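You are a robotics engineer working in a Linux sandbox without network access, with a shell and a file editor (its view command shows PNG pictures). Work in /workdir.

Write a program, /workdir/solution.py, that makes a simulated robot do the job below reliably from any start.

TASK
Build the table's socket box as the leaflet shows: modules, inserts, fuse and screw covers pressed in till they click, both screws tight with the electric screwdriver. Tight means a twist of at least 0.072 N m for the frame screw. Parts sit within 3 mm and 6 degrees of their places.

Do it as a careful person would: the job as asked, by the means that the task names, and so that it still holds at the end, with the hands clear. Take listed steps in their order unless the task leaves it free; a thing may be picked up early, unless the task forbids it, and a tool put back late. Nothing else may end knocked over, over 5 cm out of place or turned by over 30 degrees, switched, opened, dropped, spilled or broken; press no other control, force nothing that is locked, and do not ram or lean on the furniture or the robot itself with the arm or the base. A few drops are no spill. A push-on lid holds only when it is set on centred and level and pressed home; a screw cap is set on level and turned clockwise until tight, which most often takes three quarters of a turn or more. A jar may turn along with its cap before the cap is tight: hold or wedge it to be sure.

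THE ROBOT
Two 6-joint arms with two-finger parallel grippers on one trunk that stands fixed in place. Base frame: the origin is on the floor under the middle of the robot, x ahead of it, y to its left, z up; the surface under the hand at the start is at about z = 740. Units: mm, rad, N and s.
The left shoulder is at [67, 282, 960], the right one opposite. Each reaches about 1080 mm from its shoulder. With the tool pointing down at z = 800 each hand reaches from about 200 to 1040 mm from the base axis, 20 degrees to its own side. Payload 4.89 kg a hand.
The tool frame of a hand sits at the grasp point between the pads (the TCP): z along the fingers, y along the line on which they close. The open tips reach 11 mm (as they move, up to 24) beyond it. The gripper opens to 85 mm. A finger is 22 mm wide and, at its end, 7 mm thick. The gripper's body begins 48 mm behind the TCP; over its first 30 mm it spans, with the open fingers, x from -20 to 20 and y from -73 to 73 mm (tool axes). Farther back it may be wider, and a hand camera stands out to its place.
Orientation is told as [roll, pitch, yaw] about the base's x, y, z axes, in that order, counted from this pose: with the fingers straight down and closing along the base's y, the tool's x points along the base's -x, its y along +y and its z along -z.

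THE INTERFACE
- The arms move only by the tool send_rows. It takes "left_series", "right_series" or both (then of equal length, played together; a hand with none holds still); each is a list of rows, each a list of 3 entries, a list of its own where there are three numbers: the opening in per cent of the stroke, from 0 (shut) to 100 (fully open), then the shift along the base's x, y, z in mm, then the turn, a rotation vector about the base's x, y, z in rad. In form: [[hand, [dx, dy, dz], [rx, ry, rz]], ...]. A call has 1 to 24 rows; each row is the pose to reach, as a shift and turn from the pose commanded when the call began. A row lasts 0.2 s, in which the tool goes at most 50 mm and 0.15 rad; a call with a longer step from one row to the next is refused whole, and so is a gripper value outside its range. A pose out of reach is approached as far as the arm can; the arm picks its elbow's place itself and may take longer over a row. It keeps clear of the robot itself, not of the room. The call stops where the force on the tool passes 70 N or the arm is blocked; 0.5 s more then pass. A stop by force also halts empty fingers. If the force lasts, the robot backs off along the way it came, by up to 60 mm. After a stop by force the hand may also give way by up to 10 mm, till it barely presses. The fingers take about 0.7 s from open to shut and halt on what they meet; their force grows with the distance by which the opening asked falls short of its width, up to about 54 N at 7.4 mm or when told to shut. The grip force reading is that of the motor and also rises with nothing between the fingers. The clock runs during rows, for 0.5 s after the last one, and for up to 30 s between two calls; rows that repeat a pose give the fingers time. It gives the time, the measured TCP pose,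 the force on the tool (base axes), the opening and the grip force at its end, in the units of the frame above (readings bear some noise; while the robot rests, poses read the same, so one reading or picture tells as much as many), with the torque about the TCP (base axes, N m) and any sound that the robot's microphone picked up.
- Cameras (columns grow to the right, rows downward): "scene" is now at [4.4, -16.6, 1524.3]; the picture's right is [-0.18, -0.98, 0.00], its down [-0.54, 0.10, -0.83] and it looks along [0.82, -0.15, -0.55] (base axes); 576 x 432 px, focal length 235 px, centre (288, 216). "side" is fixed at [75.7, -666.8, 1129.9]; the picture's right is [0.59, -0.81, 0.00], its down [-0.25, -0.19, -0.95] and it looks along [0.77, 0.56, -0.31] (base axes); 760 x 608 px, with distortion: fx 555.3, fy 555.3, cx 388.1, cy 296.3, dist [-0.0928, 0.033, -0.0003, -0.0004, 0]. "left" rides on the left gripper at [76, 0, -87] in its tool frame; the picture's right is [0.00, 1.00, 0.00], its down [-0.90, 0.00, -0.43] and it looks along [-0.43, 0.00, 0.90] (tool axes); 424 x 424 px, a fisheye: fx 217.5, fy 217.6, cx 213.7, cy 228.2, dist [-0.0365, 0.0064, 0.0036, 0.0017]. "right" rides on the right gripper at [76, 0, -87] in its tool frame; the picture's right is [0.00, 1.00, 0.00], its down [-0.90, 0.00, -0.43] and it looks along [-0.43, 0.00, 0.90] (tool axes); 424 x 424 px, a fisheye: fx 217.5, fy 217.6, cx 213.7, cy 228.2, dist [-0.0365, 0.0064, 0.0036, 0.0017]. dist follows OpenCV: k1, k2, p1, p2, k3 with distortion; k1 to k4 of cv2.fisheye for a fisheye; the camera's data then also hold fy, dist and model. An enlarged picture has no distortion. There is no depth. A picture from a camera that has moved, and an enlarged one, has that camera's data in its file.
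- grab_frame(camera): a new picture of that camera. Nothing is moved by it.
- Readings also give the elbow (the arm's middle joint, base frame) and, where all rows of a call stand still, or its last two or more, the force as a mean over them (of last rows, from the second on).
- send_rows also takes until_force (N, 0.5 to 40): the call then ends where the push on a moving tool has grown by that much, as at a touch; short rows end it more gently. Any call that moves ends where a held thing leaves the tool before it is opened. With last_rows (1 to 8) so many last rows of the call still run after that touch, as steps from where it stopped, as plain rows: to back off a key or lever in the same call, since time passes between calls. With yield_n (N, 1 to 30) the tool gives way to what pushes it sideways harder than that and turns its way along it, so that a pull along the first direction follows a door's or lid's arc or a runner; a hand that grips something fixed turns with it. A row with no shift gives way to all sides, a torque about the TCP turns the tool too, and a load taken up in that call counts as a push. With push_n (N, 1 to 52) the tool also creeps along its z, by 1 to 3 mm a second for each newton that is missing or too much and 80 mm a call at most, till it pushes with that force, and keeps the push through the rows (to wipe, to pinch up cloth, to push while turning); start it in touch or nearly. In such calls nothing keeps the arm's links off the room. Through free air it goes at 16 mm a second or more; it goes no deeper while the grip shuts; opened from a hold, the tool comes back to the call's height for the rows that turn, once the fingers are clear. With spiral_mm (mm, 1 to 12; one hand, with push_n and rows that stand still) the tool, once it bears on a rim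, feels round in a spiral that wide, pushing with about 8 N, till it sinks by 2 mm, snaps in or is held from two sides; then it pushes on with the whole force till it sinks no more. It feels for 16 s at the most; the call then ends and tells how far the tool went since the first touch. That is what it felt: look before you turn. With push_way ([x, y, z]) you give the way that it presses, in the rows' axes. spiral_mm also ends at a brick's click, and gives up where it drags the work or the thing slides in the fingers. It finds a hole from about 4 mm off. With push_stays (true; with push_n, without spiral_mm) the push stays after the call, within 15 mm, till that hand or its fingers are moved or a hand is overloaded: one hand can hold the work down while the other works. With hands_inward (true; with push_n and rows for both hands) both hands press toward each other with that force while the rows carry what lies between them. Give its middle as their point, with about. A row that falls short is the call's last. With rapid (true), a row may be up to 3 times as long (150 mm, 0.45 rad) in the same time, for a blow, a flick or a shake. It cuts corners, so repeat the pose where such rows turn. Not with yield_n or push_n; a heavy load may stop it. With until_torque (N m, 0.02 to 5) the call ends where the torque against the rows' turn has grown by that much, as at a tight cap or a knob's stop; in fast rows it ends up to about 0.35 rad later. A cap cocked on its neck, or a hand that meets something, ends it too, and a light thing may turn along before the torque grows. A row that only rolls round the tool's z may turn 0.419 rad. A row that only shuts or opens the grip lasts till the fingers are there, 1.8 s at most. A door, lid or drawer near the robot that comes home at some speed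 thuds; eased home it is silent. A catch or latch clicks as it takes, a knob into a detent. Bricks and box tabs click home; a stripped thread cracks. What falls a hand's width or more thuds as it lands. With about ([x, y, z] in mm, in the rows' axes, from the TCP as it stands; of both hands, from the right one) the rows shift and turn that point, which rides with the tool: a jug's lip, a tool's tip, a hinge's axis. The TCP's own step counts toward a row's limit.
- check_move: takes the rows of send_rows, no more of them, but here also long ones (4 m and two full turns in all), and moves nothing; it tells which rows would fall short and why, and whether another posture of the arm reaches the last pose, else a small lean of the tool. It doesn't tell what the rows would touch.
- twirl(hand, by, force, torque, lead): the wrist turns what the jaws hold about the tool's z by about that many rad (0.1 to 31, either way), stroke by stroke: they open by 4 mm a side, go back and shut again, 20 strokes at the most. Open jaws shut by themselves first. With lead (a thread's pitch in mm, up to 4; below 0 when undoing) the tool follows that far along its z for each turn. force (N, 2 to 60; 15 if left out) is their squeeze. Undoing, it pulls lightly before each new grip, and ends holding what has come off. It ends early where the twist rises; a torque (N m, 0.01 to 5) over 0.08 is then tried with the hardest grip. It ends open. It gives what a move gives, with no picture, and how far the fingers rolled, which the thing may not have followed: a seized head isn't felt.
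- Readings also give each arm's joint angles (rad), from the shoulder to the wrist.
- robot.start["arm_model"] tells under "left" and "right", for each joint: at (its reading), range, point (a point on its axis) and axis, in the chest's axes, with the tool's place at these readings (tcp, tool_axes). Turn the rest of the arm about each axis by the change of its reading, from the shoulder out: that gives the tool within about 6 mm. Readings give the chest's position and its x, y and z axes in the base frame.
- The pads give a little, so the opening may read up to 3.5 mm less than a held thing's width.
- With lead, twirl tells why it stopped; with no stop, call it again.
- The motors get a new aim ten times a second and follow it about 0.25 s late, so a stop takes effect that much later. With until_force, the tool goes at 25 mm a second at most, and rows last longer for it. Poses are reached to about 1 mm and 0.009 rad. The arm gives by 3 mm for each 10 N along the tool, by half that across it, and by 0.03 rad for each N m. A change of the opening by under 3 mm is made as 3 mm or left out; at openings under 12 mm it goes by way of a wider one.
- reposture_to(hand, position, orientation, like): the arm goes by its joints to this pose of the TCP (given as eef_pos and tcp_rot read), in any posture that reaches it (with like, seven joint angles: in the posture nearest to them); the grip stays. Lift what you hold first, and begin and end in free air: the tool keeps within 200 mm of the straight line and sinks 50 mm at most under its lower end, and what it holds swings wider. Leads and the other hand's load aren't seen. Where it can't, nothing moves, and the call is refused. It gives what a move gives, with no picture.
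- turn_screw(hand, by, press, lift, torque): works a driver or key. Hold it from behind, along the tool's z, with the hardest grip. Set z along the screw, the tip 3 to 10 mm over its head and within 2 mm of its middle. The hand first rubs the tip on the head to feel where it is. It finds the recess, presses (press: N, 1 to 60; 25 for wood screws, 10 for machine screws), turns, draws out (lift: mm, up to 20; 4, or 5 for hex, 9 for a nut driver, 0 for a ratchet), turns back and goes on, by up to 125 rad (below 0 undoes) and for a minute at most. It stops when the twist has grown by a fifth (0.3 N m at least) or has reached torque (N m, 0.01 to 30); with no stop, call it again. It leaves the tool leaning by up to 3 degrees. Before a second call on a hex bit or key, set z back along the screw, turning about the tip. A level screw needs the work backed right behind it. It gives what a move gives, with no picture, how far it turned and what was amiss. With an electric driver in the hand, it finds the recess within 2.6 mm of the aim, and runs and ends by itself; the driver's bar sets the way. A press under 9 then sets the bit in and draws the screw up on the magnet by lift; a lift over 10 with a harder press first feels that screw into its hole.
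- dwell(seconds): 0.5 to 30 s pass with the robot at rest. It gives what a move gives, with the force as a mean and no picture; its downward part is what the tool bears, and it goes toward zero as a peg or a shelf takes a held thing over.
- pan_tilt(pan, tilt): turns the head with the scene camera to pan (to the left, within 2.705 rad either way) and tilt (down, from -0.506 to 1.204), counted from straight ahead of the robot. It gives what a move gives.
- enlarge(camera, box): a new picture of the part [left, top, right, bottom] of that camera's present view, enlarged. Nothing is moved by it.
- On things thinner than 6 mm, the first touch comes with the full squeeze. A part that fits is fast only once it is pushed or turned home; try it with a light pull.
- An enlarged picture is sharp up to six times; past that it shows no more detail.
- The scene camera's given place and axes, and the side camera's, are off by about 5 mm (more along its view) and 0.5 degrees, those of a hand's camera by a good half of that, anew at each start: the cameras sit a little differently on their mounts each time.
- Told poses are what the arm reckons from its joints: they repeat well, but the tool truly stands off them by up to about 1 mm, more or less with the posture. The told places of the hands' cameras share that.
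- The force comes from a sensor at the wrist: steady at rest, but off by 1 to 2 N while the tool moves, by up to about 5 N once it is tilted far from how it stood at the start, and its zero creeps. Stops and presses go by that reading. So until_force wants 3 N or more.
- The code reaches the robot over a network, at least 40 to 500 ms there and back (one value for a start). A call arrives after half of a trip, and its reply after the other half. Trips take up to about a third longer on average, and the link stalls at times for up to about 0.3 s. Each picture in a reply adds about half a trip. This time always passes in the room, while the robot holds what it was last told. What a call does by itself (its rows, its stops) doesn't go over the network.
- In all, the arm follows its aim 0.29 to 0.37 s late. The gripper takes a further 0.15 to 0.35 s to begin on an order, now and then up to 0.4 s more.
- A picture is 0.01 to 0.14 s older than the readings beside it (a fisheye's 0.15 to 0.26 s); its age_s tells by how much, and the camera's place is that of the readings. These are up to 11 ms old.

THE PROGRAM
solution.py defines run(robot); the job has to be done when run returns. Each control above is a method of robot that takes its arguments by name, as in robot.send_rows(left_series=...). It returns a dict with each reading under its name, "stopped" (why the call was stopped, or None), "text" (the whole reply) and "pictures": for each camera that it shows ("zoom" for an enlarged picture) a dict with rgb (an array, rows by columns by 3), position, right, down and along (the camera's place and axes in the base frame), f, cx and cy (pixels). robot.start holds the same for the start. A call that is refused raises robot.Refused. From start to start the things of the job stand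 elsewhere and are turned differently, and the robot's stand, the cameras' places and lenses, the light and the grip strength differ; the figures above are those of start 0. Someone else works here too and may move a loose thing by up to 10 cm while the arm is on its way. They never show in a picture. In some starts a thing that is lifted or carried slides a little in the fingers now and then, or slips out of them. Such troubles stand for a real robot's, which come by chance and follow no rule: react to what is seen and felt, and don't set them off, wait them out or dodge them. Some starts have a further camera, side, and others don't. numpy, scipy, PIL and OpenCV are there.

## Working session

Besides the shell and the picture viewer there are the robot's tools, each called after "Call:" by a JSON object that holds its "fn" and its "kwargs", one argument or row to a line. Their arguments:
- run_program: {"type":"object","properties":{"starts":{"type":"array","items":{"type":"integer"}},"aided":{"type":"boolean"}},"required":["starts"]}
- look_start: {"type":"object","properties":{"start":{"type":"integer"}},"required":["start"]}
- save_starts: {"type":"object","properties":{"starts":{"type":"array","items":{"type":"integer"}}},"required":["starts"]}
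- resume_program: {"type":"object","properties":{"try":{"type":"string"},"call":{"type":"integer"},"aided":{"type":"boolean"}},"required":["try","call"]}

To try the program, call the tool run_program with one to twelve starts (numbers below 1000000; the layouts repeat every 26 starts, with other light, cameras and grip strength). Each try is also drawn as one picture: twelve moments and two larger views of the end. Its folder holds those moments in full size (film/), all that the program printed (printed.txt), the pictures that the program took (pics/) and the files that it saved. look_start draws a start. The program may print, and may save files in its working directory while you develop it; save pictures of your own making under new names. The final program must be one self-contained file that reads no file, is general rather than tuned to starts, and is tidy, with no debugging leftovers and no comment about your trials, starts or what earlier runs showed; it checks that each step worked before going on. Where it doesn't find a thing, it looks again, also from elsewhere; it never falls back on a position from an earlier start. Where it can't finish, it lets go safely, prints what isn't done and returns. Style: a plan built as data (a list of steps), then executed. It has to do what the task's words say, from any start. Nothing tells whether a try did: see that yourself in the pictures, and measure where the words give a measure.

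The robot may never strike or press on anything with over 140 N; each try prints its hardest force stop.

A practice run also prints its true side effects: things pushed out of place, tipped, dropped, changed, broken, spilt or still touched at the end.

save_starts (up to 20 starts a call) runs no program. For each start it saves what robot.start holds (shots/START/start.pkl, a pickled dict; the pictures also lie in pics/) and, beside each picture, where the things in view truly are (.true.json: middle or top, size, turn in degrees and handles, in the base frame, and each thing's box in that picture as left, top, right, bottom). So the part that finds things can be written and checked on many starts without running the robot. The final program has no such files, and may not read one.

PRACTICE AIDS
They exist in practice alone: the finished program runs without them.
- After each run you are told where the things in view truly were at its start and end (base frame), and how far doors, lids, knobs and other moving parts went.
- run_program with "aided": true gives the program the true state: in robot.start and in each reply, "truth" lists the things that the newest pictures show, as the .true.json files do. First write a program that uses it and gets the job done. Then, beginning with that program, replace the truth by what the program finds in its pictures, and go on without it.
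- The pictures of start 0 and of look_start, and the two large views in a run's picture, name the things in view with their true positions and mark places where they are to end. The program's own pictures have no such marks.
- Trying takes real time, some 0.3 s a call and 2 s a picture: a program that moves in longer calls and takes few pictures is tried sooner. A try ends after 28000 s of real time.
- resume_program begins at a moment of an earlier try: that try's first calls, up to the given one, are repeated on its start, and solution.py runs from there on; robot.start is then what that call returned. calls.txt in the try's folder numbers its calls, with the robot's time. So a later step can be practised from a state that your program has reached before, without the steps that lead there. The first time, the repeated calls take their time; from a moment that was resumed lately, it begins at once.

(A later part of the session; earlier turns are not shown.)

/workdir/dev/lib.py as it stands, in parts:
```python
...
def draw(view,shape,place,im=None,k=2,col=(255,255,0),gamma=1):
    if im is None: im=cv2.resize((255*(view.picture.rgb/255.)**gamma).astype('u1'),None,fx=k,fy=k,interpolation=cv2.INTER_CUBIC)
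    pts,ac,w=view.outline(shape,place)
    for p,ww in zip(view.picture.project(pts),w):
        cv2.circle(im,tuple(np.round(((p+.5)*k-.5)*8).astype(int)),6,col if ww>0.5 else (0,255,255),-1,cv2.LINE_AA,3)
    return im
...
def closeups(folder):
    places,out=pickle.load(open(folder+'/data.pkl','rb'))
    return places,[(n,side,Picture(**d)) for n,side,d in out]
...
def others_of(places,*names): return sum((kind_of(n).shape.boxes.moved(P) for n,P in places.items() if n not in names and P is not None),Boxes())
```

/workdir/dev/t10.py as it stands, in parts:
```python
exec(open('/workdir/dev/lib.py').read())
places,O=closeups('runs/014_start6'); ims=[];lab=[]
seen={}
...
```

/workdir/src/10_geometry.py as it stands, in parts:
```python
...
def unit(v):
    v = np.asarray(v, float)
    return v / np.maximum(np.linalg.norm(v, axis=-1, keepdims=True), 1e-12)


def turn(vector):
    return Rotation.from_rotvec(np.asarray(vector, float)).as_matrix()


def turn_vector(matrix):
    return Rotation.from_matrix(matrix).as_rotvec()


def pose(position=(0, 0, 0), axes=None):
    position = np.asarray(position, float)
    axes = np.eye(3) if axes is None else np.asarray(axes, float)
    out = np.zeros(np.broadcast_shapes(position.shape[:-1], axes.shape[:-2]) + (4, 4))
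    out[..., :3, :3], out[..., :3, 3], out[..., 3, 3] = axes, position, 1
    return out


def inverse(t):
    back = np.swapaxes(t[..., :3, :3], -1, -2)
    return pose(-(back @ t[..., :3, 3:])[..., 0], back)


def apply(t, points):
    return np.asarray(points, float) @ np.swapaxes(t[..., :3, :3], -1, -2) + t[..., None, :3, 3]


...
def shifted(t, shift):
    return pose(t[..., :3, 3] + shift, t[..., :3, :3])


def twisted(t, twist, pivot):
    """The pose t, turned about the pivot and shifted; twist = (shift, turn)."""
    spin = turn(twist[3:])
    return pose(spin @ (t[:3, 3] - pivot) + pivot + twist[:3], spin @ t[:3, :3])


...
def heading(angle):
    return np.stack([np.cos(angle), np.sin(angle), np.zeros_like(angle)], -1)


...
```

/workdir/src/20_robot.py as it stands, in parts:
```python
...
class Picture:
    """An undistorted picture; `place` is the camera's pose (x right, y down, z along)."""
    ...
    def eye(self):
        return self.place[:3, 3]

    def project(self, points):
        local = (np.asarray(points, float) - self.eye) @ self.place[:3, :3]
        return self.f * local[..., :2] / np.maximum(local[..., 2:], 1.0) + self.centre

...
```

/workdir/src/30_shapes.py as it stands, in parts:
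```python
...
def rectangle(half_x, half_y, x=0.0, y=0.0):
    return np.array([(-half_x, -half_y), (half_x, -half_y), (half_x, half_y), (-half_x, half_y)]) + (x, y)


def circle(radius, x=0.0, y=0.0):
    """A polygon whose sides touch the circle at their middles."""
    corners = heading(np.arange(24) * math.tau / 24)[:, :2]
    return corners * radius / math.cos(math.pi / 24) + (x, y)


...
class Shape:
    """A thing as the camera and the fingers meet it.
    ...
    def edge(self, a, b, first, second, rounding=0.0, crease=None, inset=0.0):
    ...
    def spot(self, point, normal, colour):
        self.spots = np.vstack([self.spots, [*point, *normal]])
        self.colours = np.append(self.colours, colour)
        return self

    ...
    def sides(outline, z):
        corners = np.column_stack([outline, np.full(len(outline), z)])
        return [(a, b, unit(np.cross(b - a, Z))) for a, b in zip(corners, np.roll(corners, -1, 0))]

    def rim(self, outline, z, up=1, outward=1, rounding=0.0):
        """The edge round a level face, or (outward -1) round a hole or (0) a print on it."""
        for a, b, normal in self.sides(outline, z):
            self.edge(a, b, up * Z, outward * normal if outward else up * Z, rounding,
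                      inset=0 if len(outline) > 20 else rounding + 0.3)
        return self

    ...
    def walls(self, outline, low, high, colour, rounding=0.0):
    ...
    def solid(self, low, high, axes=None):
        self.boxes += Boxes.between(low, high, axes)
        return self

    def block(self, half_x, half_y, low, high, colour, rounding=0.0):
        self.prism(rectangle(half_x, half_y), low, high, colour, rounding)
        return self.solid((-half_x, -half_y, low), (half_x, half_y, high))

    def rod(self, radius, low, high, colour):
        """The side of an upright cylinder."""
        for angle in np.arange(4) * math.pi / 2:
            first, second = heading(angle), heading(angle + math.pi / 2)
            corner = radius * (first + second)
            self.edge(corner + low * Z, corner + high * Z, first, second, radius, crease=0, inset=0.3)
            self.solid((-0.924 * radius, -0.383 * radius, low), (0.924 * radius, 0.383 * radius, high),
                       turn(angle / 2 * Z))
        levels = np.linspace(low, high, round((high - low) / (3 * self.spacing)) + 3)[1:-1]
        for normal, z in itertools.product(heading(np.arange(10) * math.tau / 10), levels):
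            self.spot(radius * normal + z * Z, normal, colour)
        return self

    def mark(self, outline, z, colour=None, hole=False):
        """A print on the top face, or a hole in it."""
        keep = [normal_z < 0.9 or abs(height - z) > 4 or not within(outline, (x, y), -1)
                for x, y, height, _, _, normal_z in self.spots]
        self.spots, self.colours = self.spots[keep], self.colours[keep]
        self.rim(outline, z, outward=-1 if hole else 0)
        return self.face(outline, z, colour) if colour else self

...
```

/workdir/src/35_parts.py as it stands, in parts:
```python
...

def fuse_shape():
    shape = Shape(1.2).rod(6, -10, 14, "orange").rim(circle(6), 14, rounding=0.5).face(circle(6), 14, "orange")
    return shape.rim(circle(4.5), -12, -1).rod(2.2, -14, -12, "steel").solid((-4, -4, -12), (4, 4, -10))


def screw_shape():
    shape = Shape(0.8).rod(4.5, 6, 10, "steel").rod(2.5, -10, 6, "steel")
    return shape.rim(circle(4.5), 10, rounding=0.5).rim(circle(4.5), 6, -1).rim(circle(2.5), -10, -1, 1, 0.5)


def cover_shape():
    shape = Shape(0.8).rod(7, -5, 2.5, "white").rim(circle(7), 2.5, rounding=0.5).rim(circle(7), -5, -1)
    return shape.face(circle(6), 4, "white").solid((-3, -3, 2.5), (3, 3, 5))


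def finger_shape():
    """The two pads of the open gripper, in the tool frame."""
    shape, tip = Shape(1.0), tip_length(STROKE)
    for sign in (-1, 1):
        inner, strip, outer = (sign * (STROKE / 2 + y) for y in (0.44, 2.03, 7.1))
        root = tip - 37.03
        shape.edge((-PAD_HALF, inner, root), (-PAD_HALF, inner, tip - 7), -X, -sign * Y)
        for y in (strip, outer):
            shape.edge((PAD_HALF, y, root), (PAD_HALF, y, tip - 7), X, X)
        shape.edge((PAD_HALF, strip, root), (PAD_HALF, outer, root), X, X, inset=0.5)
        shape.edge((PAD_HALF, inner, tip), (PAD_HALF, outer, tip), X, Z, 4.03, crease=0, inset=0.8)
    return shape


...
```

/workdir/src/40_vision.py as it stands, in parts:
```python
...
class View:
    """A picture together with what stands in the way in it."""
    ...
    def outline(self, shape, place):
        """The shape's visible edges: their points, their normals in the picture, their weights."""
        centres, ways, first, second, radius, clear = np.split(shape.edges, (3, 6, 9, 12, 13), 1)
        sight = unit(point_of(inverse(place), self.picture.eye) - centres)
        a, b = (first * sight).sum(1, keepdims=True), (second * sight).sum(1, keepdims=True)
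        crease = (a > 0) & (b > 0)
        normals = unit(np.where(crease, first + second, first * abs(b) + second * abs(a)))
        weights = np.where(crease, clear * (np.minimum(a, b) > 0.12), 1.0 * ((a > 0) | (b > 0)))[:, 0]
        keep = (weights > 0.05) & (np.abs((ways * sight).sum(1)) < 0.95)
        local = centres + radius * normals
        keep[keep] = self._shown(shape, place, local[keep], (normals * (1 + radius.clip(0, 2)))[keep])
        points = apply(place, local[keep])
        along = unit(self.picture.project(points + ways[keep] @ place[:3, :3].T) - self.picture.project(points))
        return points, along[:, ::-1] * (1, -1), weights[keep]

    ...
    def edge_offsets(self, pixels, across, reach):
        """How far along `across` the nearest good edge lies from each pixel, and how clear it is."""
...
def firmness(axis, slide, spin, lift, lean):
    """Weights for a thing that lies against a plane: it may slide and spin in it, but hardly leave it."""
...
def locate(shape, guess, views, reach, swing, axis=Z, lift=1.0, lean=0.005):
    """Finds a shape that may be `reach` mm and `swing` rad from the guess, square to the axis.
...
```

View /workdir/pics/m.png

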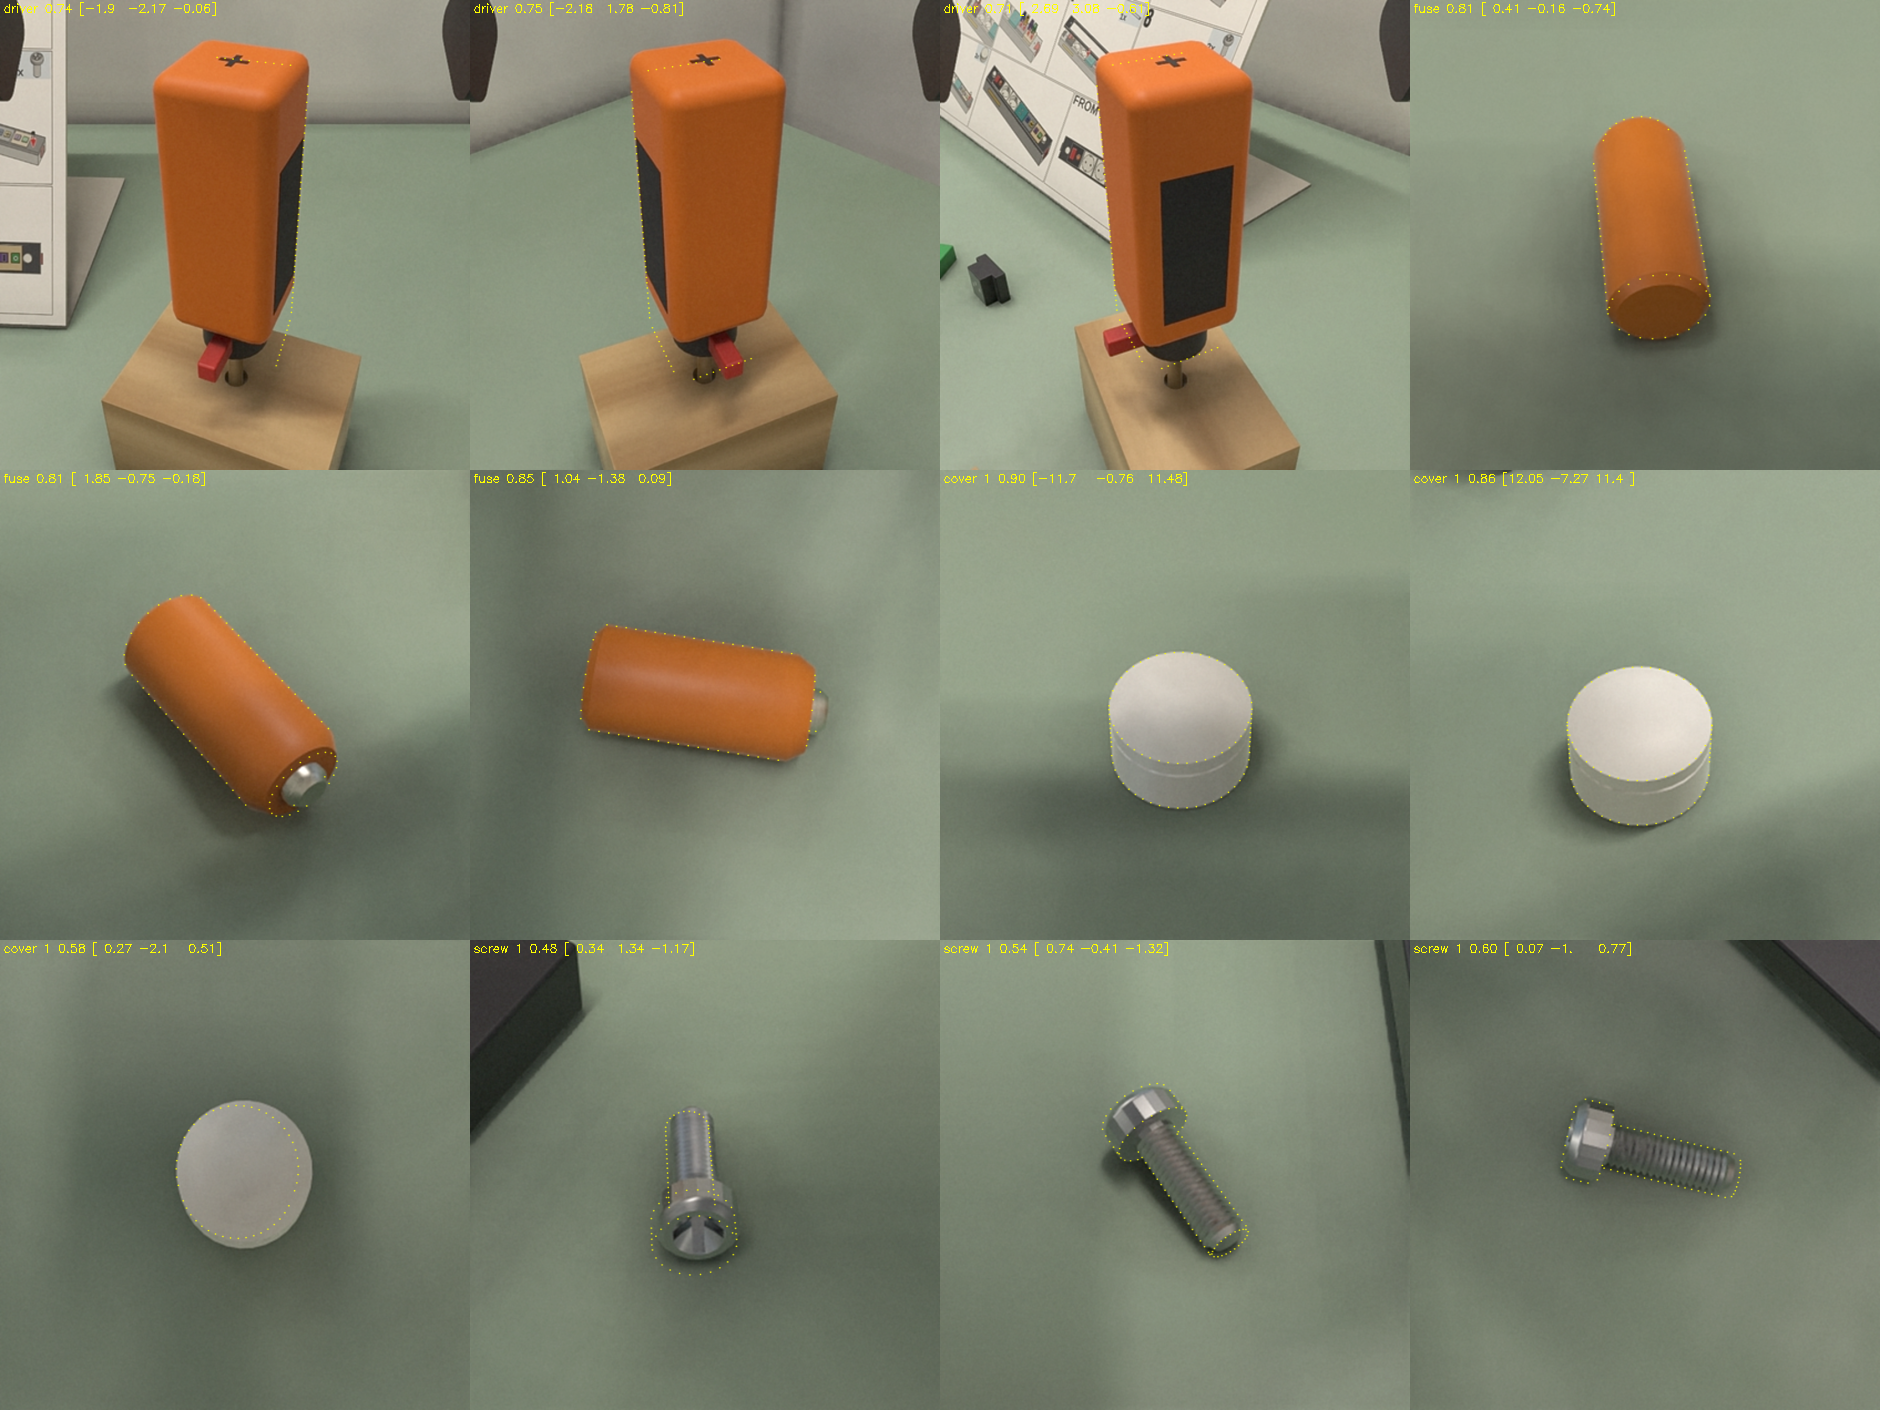

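```bash
cd /workdir; python3 - <<'E'
s=open('src/30_shapes.py').read()
a=s.index("    def rod(self"); b=s.index("    def mark(self")
s=s[:a]+'''    def turned(self, profile, colour):
        """A body of revolution about z; the profile gives (radius, z) from the bottom up."""
        profile = np.array(profile, float)
        normals = unit(np.diff(profile, axis=0)[:, ::-1] * (1, -1))
        for (radius, z), below, above in zip(profile[1:], normals, normals[1:]):
            bend = below[0] * above[1] - below[1] * above[0]
            for a, b, out in self.sides(circle(radius), z) if bend > 0 else ():
                self.edge(a, b, below[0] * out + below[1] * Z, above[0] * out + above[1] * Z, crease=bend ** 4)
        for (radius, low), (upper, high), normal in zip(profile, profile[1:], normals):
            count = round(math.hypot(upper - radius, high - low) / (2 * self.spacing))
            for k, out in itertools.product((np.arange(count) + 0.5) / max(count, 1), heading(np.arange(10) * 0.628)):
                self.spot((radius + k * (upper - radius)) * out + (low + k * (high - low)) * Z,
                          normal[0] * out + normal[1] * Z, colour)
            for angle in np.arange(4) * math.pi / 2 if radius == upper else ():
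                first, second = heading(angle), heading(angle + math.pi / 2)
                corner = radius * (first + second)
                self.edge(corner + low * Z, corner + high * Z, first, second, radius, crease=0, inset=0.2)
                self.solid((-0.92 * radius, -0.38 * radius, low), (0.92 * radius, 0.38 * radius, high),
                           turn(angle / 2 * Z))
        return self

'''+s[b:]
open('src/30_shapes.py','w').write(s)
s=open('src/40_vision.py').read()
s=s.replace("(normals * (1 + radius.clip(0, 2)))[keep])","(normals * (1 + radius))[keep])")
open('src/40_vision.py','w').write(s)
s=open('src/35_parts.py').read()
a=s.index("def fuse_shape"); b=s.index("def finger_shape")
s=s[:a]+'''def fuse_shape():
    body = [(2.5, -12), (4.2, -12), (6, -10), (6, 13), (5, 14), (0, 14)]
    return Shape(1.2).turned(body, "orange").turned([(0, -14), (1.5, -14), (2.5, -13), (2.5, -12)], "steel")


def screw_shape():
    profile = [(0, -10), (1.7, -10), (2.4, -9), (2.4, 6), (4.25, 6), (4.25, 9), (3.3, 10), (0, 10)]
    return Shape(0.8).turned(profile, "steel")


def cover_shape():
    return Shape(0.8).turned([(0, -5), (7.7, -5), (7.7, 3), (4, 4.6), (0, 5)], "white")


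'''+s[b:]
open('src/35_parts.py','w').write(s)
E
cat > dev/adj.py <<'E'
exec(open('/workdir/dev/lib.py').read())
RUNS=['runs/014_start1','runs/014_start6','runs/014_start14']
DATA=[closeups(r) for r in RUNS]
def adjust(names,make,P,sig=3.0,gauge=False,its=(8,6,5,4,3,3),lean=0.004,lift=0.3,skip=(),kin=0.25,swing=0.1,origin=None,show=False):
    """P: shape parameters (+6 gauge). one pose per (run,name); a small free shift per picture."""
    P=np.array(P,float); P0=P.copy(); n=len(P); G=np.zeros(6); groups=[]
    def views_for(pics,places,name,G):
        out=[]
        for p in pics:
            q=Picture(p.rgb,p.tool@twisted(inverse(p.tool)@p.place,G,np.zeros(3)),p.f,p.centre,p.tool,p.opening,p.table,p.cache)
            out.append(View(q,others_of(places,name,*(['stand'] if name=='driver' else []))))
        return out
    for ri,(places,O) in enumerate(DATA):
        for name in names:
            if (ri,name) in skip: continue
            pics=[p for nm,side,p in O if nm==name or (name=='stand' and nm=='driver')]
            if not pics: continue
            V=views_for(pics,places,name,G); g0=places[name] if origin is None else places[name]@pose(origin)
            g,sc=locate(make(P,name),g0,V,5,swing,lift=0.3)
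            groups.append([pics,places,name,g,g.copy(),[np.zeros(3) for _ in pics]]); groups[-1][4][2,3]=g0[2,3]
    for reach in its:
        m=n+6; A=np.diag([1/sig**2]*n+[0.1 if gauge else 1e8]*3+[1e5 if gauge else 1e14]*3); b=-A@np.concatenate([P-P0,G]); store=[]; rms=[]
        for grp in groups:
            pics,places,name,g,g0,sh=grp; k=len(pics); shape=make(P,name); shapes=[make(P+1e-4*e,name) for e in np.eye(n)]
            V=views_for(pics,places,name,G); rows=[];res=[]
            for j,v in enumerate(V):
                gj=shifted(g,sh[j]); pts,ac,w=v.outline(shape,gj)
                if len(pts)<6: continue
                px=v.picture.project(pts); off,cl=v.edge_offsets(px,ac,reach)
                W=np.sqrt(w*cl/(1+(off/reach*1.5)**2)**2*min(1,100/len(pts)))/0.5
                sl=np.stack([((v.picture.project(pts+0.01*e)-px)*ac).sum(1)/0.01 for e in (X,Y,Z)],1)
                J=np.zeros((len(pts),m+6+3*k))
                for i,s2 in enumerate(shapes):
                    p2=v.outline(s2,gj)[0]
                    if len(p2)==len(pts): J[:,i]=((p2-pts)*sl).sum(1)/1e-4
                T=v.picture.tool; lt=apply(inverse(T),pts); slt=sl@T[:3,:3]
                J[:,n:n+3]=-slt; J[:,n+3:m]=-np.cross(lt,slt)
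                J[:,m:m+3]=sl; J[:,m+3:m+6]=np.cross(pts-g[:3,3],sl); J[:,m+6+3*j:m+9+3*j]=sl
                rows.append(J*W[:,None]); res.append(off*W); rms.append(np.sqrt(np.average(off**2,weights=W**2+1e-9)))
            J=np.vstack(rows); r=np.concatenate(res); H=J.T@J; h=J.T@r
            pr=firmness(Z,5,0.2,lift,lean); H[m:m+6,m:m+6]+=pr; h[m:m+6]+=pr@np.concatenate([(g0-g)[:3,3],turn_vector(g0[:3,:3]@g[:3,:3].T)])
            H[m+6:,m+6:]+=np.eye(3*k)/kin**2; h[m+6:]-=np.concatenate(sh)/kin**2
            Hi=np.linalg.inv(H[m:,m:]); A+=H[:m,:m]-H[:m,m:]@Hi@H[m:,:m]; b+=h[:m]-H[:m,m:]@Hi@h[m:]; store.append((Hi,H[m:,:m],h[m:]))
        d=np.linalg.solve(A,b); P+=d[:n]; G+=d[n:]
        for grp,(Hi,C,h) in zip(groups,store):
            e=Hi@(h-C@d); grp[3]=twisted(grp[3],e[:6],grp[3][:3,3]); grp[5]=[s+e[6+3*j:9+3*j] for j,s in enumerate(grp[5])]
    sd=np.sqrt(np.diag(np.linalg.inv(A)))
    print(names,'P',P,'+-',sd[:n],'rms',np.mean(rms).round(2),'dz',np.array([(g[3]-g[4])[2,3] for g in groups]),'kin',np.concatenate([g[5] for g in groups]).std(0))
    if gauge: print('  gauge',G[:3],G[3:]*1000,'+-',sd[n:n+3],sd[n+3:]*1000)
    if show:
        ims=[]
        for pics,places,name,g,g0,sh in groups: ims+=[draw(v,make(P,name),shifted(g,s),gamma=0.8) for v,s in zip(views_for(pics,places,name,G),sh)]
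        return ims,groups
    return P,groups
def m_block(P,name=None):
    s=Shape(3.0).block(P[0],P[1],-7.5,P[2],"wood")
    for x,r in ((P[3],P[6]),(P[4],P[6]),(P[5],P[7])): s.mark(circle(r,x),P[2],hole=True)
    return s
def m_module(P,c):
    s=Shape(2.0).block(P[0],P[0],P[1],22,c,P[4]); foot=rectangle(P[2],P[2])
    s.rim(foot,-22,-1,1,P[3]).walls(foot,-22,P[1],c,P[3])
    return s.solid((-21.5,-21.5,-22),(21.5,21.5,-8))
def m_carrier(P,name):
    s=m_module(P,name.split()[0])
    for x in (-P[5],P[5]): s.mark(rectangle(P[6],P[7],x),22,"hole",hole=True)
    return s
E
cat > dev/t11.py <<'E'
exec(open('/workdir/dev/adj.py').read())
adjust(['block'],m_block,[58,18,7.5,-42,0,42,2.8,6.5],gauge=True,its=(14,10,8,6,4,3,3),lift=2)
adjust(['beige carrier'],m_carrier,[22.5,-8,21.5,2,0.2,10.5,7.9,8.9],gauge=True,lift=2)
E
time python3 dev/t11.py
```

```text
['block'] P [ 56.25  17.44   6.11 -40.84  -0.05  40.77   2.65   6.21] +- [0.85 0.26 0.21 0.62 0.02 0.62 0.04 0.09] rms 0.29 dz [1.54 0.8  0.63] kin [0.28 0.31 0.41]
  gauge [-2.69 -0.52  4.38] [-0.79  3.78 -1.94] +- [1.09 0.08 2.33] [0.64 0.63 1.35]
['beige carrier'] P [22.6  -6.7  22.54  2.68  0.26 10.59  7.86  9.03] +- [0.04 0.06 0.04 0.13 0.05 0.02 0.02 0.02] rms 0.48 dz [-0.27 -0.59  0.58] kin [0.68 0.79 0.48]
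  gauge [ 0.06  0.28 -0.74] [ 0.58  1.84 -0.32] +- [0.15 0.05 0.31] [0.4  0.6  1.31]
real	0m19.003s
user	0m18.785s
sys	0m0.955s
```

```bash
cd /workdir && ls && ls src dev runs && wc -l src/*.py && cat src/10_geometry.py src/20_robot.py
```

```text
dev
pics
runs
shots
solution.py
src
start0
dev:
adj.py
base0.py
c1.py
c2.py
colours.pkl
e1.py
e2.py
e3.py
e4.py
e5.py
e6.py
e7.py
fing.pkl
found0.pkl
found1.pkl
found10.pkl
found14.pkl
found15.pkl
found16.pkl
found17.pkl
found3.pkl
found6.pkl
found9.pkl
geo.py
lay.py
lib.py
mk.sh
mont.py
survey0.pkl
survey1.pkl
survey10.pkl
survey14.pkl
survey15.pkl
survey16.pkl
survey17.pkl
survey3.pkl
survey6.pkl
survey9.pkl
t1.py
t10.py
t11.py
t2.py
t3.py
t4.py
t5.py
t6.py
t7.py
t8.py
t9.py

runs:
002_start1
003_start0
004_start0
005_start0
006_start2
007_start1
007_start10
007_start14
007_start17
007_start2
007_start3
007_start4
007_start8
008_start2
009_start2
010_start2
011_start2
012_start0
012_start1
012_start10
012_start14
012_start17
012_start2
012_start3
012_start4
012_start8
013_start0
013_start1
013_start10
013_start14
013_start15
013_start16
013_start17
013_start3
013_start6
013_start9
014_start1
014_start14
014_start6

src:
10_geometry.py
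20_robot.py
30_shapes.py
35_parts.py
40_vision.py
50_motion.py
55_bench.py
   85 src/10_geometry.py
  201 src/20_robot.py
  184 src/30_shapes.py
  169 src/35_parts.py
  356 src/40_vision.py
   64 src/50_motion.py
   95 src/55_bench.py
 1154 total
import itertools
import math
from dataclasses import dataclass, field
from functools import lru_cache

import cv2
import numpy as np
from scipy.optimize import least_squares
from scipy.spatial.transform import Rotation

cv2.setNumThreads(1)

# ----------------------------------------------------------------------------
# Geometry: poses are 4 x 4 matrices in the base frame, in mm and rad
# ----------------------------------------------------------------------------

X, Y, Z = np.eye(3)
TABLE = 740.0


class Trouble(Exception):
    """A step did not go as planned; the caller may look again and retry."""


def unit(v):
    v = np.asarray(v, float)
    return v / np.maximum(np.linalg.norm(v, axis=-1, keepdims=True), 1e-12)


def turn(vector):
    return Rotation.from_rotvec(np.asarray(vector, float)).as_matrix()


def turn_vector(matrix):
    return Rotation.from_matrix(matrix).as_rotvec()


def pose(position=(0, 0, 0), axes=None):
    position = np.asarray(position, float)
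    axes = np.eye(3) if axes is None else np.asarray(axes, float)
    out = np.zeros(np.broadcast_shapes(position.shape[:-1], axes.shape[:-2]) + (4, 4))
    out[..., :3, :3], out[..., :3, 3], out[..., 3, 3] = axes, position, 1
    return out


def inverse(t):
    back = np.swapaxes(t[..., :3, :3], -1, -2)
    return pose(-(back @ t[..., :3, 3:])[..., 0], back)


def apply(t, points):
    return np.asarray(points, float) @ np.swapaxes(t[..., :3, :3], -1, -2) + t[..., None, :3, 3]


def point_of(t, point):
    return t[..., :3, :3] @ np.asarray(point, float) + t[..., :3, 3]


def shifted(t, shift):
    return pose(t[..., :3, 3] + shift, t[..., :3, :3])


def twisted(t, twist, pivot):
    """The pose t, turned about the pivot and shifted; twist = (shift, turn)."""
    spin = turn(twist[3:])
    return pose(spin @ (t[:3, 3] - pivot) + pivot + twist[:3], spin @ t[:3, :3])


def gap(a, b):
    """Distance and angle between two poses."""
    return (np.linalg.norm(a[:3, 3] - b[:3, 3]),
            np.linalg.norm(turn_vector(a[:3, :3] @ b[:3, :3].T)))


def heading(angle):
    return np.stack([np.cos(angle), np.sin(angle), np.zeros_like(angle)], -1)


def tool_axes(closing, pointing):
    """Tool axes from the fingers' closing line and the way they point."""
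    closing, pointing = np.broadcast_arrays(unit(closing), unit(pointing))
    return np.stack([np.cross(closing, pointing), closing, pointing], -1)


DOWN = tool_axes(Y, -Z)


# ----------------------------------------------------------------------------
# The robot: kinematics, body, motion and cameras
# ----------------------------------------------------------------------------

SIDES = {"right": 1.0, "left": -1.0}
ARM_BASE = np.array([60.0, -420.0, 960.0])      # of the right arm; the left is its mirror image
UPPER_ARM, FOREARM, SIDE_STEP, WRIST_LINK, TOOL_LENGTH = 425.0, 392.0, 134.0, 100.0, 242.0
MAX_STRETCH, MAX_ROLL = 808.0, 2.95
STROKE, PAD_HALF = 85.0, 11.0


def tip_length(opening):
    """How far the finger tips reach beyond the TCP at this opening."""
    return math.sqrt(57.15 ** 2 - (opening / 2 - 5.5) ** 2) - 32.3


class Posture:
    """The arm's posture for one or many tool poses, elbow up and wrist ahead."""

    def __init__(self, side, tools):
        flip = np.array([1, SIDES[side], 1])
        pointing, back = tools[..., :3, 2] * flip, tools[..., :3, 0] * flip
        wrist = tools[..., :3, 3] * flip - TOOL_LENGTH * pointing - ARM_BASE
        radius = np.maximum(np.hypot(wrist[..., 0], wrist[..., 1]), SIDE_STEP + 1)
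        swing = np.arctan2(wrist[..., 1], wrist[..., 0]) - np.arcsin(SIDE_STEP / radius)
        ahead, inward = heading(swing), heading(swing + math.pi / 2)
        link = unit(np.cross(pointing, inward))
        knuckle = wrist - WRIST_LINK * link
        out, up = (knuckle * ahead).sum(-1), knuckle[..., 2]
        self.stretch = np.hypot(out, up)
        cosine = (UPPER_ARM ** 2 + self.stretch ** 2 - FOREARM ** 2) / (2 * UPPER_ARM * self.stretch)
        lift = np.arctan2(up, out) + np.arccos(np.clip(cosine, -1, 1))
        elbow = UPPER_ARM * (np.cos(lift)[..., None] * ahead + np.sin(lift)[..., None] * Z)
        self.roll = np.arctan2(-(back * np.cross(pointing, link)).sum(-1), -(back * link).sum(-1))
        pitch = np.arctan2(link[..., 2], (link * ahead).sum(-1))
        self.ok = ((self.stretch < MAX_STRETCH) & (out > 180) & (np.abs(self.roll) < MAX_ROLL)
                   & (np.abs((pointing * inward).sum(-1)) < 0.9) & (pitch > -1.1) & (pitch < 1.5))
        forearm_end = knuckle - SIDE_STEP * inward
        joints = [wrist, wrist - 30 * pointing, wrist - 50 * link, knuckle + 25 * inward,
                  knuckle - 20 * inward, knuckle - 75 * inward]
        joints += [forearm_end + (elbow - forearm_end) * k for k in (0, 0.12, 0.24, 0.36, 0.5)]
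        self.centres = (np.stack(joints, -2) + ARM_BASE) * flip
        self.radii = np.array([45, 45, 45, 50, 50, 50, 52, 50, 50, 50, 50.0])


def rolled_tools(side, positions, pointings, rolls):
    """Tool poses from their places, the way they point and the last joint's angle."""
    pointings = unit(pointings)
    tools = pose(positions, tool_axes(np.cross(pointings, X + 0.3 * Z), pointings))
    extra = (rolls - Posture(side, tools).roll) * SIDES[side]
    return tools @ pose(axes=turn(extra[..., None] * Z))


@lru_cache(None)
def hand_balls(opening):
    """The gripper as balls (x, y, z, radius) in the tool frame; the first 28 are the pads."""
    half, tip, balls = opening / 2, tip_length(opening), []
    for sign in (-1, 1):
        for y in (half + 1.5, half + 5.5):
            balls += [(x, sign * y, tip - 1.5, 1.5) for x in (-9.9, 0, 9.9)]
            balls += [(x, sign * y, tip - z, 1.5) for x in (-9.9, 9.9) for z in (10, 20)]
    for sign in (-1, 1):
        balls += [(x, sign * (half + 8), tip - z, 5) for x in (-5, 5) for z in (11, 21, 31)]
        for x in (-8, 8):
            balls += [(x, sign * (half + 6), tip - 43, 9), (x, sign * (half + 22), tip - 47, 9),
                      (x, sign * (half * 0.7 + 35), tip - 68, 10),
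                      (x, sign * (half * 0.3 + 54), -62 - half * 0.5, 10)]
    balls += [(0, 0, -72, 24), (0, -24, -80, 22), (0, 24, -80, 22), (-42, 0, -98, 21)]
    balls += [(0, 0, z, 42) for z in (-128, -160, -195)]
    balls += [(82, 0, -98, 23), (52, 0, -113, 12)]
    return np.array(balls, float)


@dataclass
class Picture:
    """An undistorted picture; `place` is the camera's pose (x right, y down, z along)."""
    rgb: np.ndarray
    place: np.ndarray
    f: float
    centre: np.ndarray
    tool: np.ndarray = None         # the pose and opening of the hand that took it
    opening: float = STROKE
    table: np.ndarray = None        # the table's colour as this camera sees it
    cache: dict = field(default_factory=dict)

    @property
    def eye(self):
        return self.place[:3, 3]

    def project(self, points):
        local = (np.asarray(points, float) - self.eye) @ self.place[:3, :3]
        return self.f * local[..., :2] / np.maximum(local[..., 2:], 1.0) + self.centre

    def on_level(self, pixels, z):
        """Where the rays of these pixels meet the height z."""
        flat = (np.asarray(pixels, float) - self.centre) / self.f
        rays = np.concatenate([flat, np.ones(flat.shape[:-1] + (1,))], -1) @ self.place[:3, :3].T
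        return self.eye + rays * (z - self.eye[2]) / np.minimum(rays[..., 2:], -1e-3)

    def inside(self, pixels, border=3):
        size = np.array(self.rgb.shape[1::-1])
        return ((pixels >= border) & (pixels < size - 1 - border)).all(-1)

    def scale(self, point):
        """Pixels to the millimetre at this point."""
        return self.f / max((point - self.eye) @ self.place[:3, 2], 1.0)


def camera_place(data):
    axes = np.stack([data["right"], data["down"], data["along"]], 1)
    return pose(data["position"], Rotation.from_matrix(axes).as_matrix())


class Arm:
    """One arm, with its gripper and its camera."""

    def __init__(self, robot, side):
        self.robot, self.side = robot, side
        self.lens = robot.start["pictures"][side]
        self.asked_opening = STROKE
        self.sounds = []
        self._read(robot.start)
        self.aim = self.tool
        self.mount = inverse(self.tool) @ camera_place(self.lens)
        self.camera_fix = np.eye(4)         # from the told to the true place of the camera
        self.table = None                   # the table's colour as this camera sees it
        self.load = np.zeros((0, 4))        # what the hand holds, as balls in the tool frame

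    def _read(self, reply):
        get = lambda name: reply[f"{self.side}_{name}"]
        self.tool = pose(get("eef_pos"), Rotation.from_euler("xyz", get("tcp_rot")).as_matrix() @ DOWN)
        self.force = np.array(get("wrist_force"))
        self.opening = get("grip_width")
        self.stopped, self.text = reply["stopped"], reply["text"]
        self.sounds += [line for line in self.text.split("\n") if line.startswith("heard")]

    def call(self, control, **arguments):
        self._read(getattr(self.robot, control)(**arguments))

    def send(self, tools, **options):
        """Plays these tool poses as rows; False if the call was stopped."""
        for first in range(0, len(tools), 20):
            part = tools[first:first + 20]
            rows = [[round(100 * self.asked_opening / STROKE, 2),
                     (t[:3, 3] - self.aim[:3, 3]).round(3).tolist(),
                     turn_vector(t[:3, :3] @ self.aim[:3, :3].T).round(5).tolist()] for t in part]
            self.call("send_rows", **{f"{self.side}_series": rows}, **options)
            distance, angle = gap(part[-1], self.tool)
            lost = self.stopped or "push_n" in options or distance > 3 or angle > 0.03
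            self.aim = self.tool if lost else part[-1]
            if self.stopped:
                return False
        return True

    def line(self, goal, step=30.0, **options):
        """Moves straight to the goal, by rows of at most `step` mm."""
        distance, angle = gap(goal, self.aim)
        count = max(1, math.ceil(distance / step), math.ceil(angle / 0.12))
        twist = np.concatenate([goal[:3, 3] - self.aim[:3, 3],
                                turn_vector(goal[:3, :3] @ self.aim[:3, :3].T)])
        tools = [twisted(self.aim, twist * (k + 1) / count, self.aim[:3, 3]) for k in range(count)]
        return self.send(tools + [goal], **options)

    def settle(self, goal, size=1.0):
        """Comes to rest exactly at a nearby goal: a dying wobble frees the joints' friction."""
        outward = unit((goal[:3, 3] - ARM_BASE * [1, SIDES[self.side], 1]) * [1, 1, 0])
        wobble = size * np.concatenate([2.5 * np.cross(Z, outward) - 1.5 * outward + 1.5 * Z,
                                        0.012 * goal[:3, 2] + 0.006 * goal[:3, 0]])
        swings = (1, -0.8, 0.6, -0.45, 0.3, -0.2, 0.1, 0, 0, 0)
        for _ in range(3):
            self.send([twisted(goal, wobble * k, goal[:3, 3]) for k in swings])
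            distance, angle = gap(goal, self.tool)
            if self.stopped or (distance < 0.35 and angle < 0.004):
                break
            self.aim = self.tool

    def grip(self, opening):
        """Opens or shuts the fingers, and gives the width that they come to."""
        self.asked_opening = float(np.clip(opening, 0, STROKE))
        self.send([self.aim])
        return self.opening

    def camera(self, tool):
        return tool @ self.mount @ self.camera_fix

    def photo(self, point, radius):
        """An enlarged picture of the ball with this radius round the point."""
        local = point_of(inverse(self.camera(self.tool)), point)
        angle = math.atan2(math.hypot(*local[:2]), local[2])
        half = np.clip(self.lens["f"] * math.atan(radius / np.linalg.norm(local)), 36, 110)
        away = min(self.lens["f"] * angle * (1 - 0.035 * angle ** 2), 215 - 1.3 * half)
        spot = away * unit(local[:2]) + [self.lens["cx"], self.lens["cy"]]
        spot = np.clip(spot, half, np.array(self.lens["rgb"].shape[1::-1]) - half)
        box = [int(v) for v in (*(spot - half), *(spot + half))]
        data = self.robot.enlarge(camera=self.side, box=box)["pictures"]["zoom"]
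        told = camera_place(data)
        return Picture(np.asarray(data["rgb"]), told @ self.camera_fix, data["f"],
                       np.array([data["cx"], data["cy"]]) - 0.5, told @ inverse(self.mount),
                       self.opening, self.table)
```

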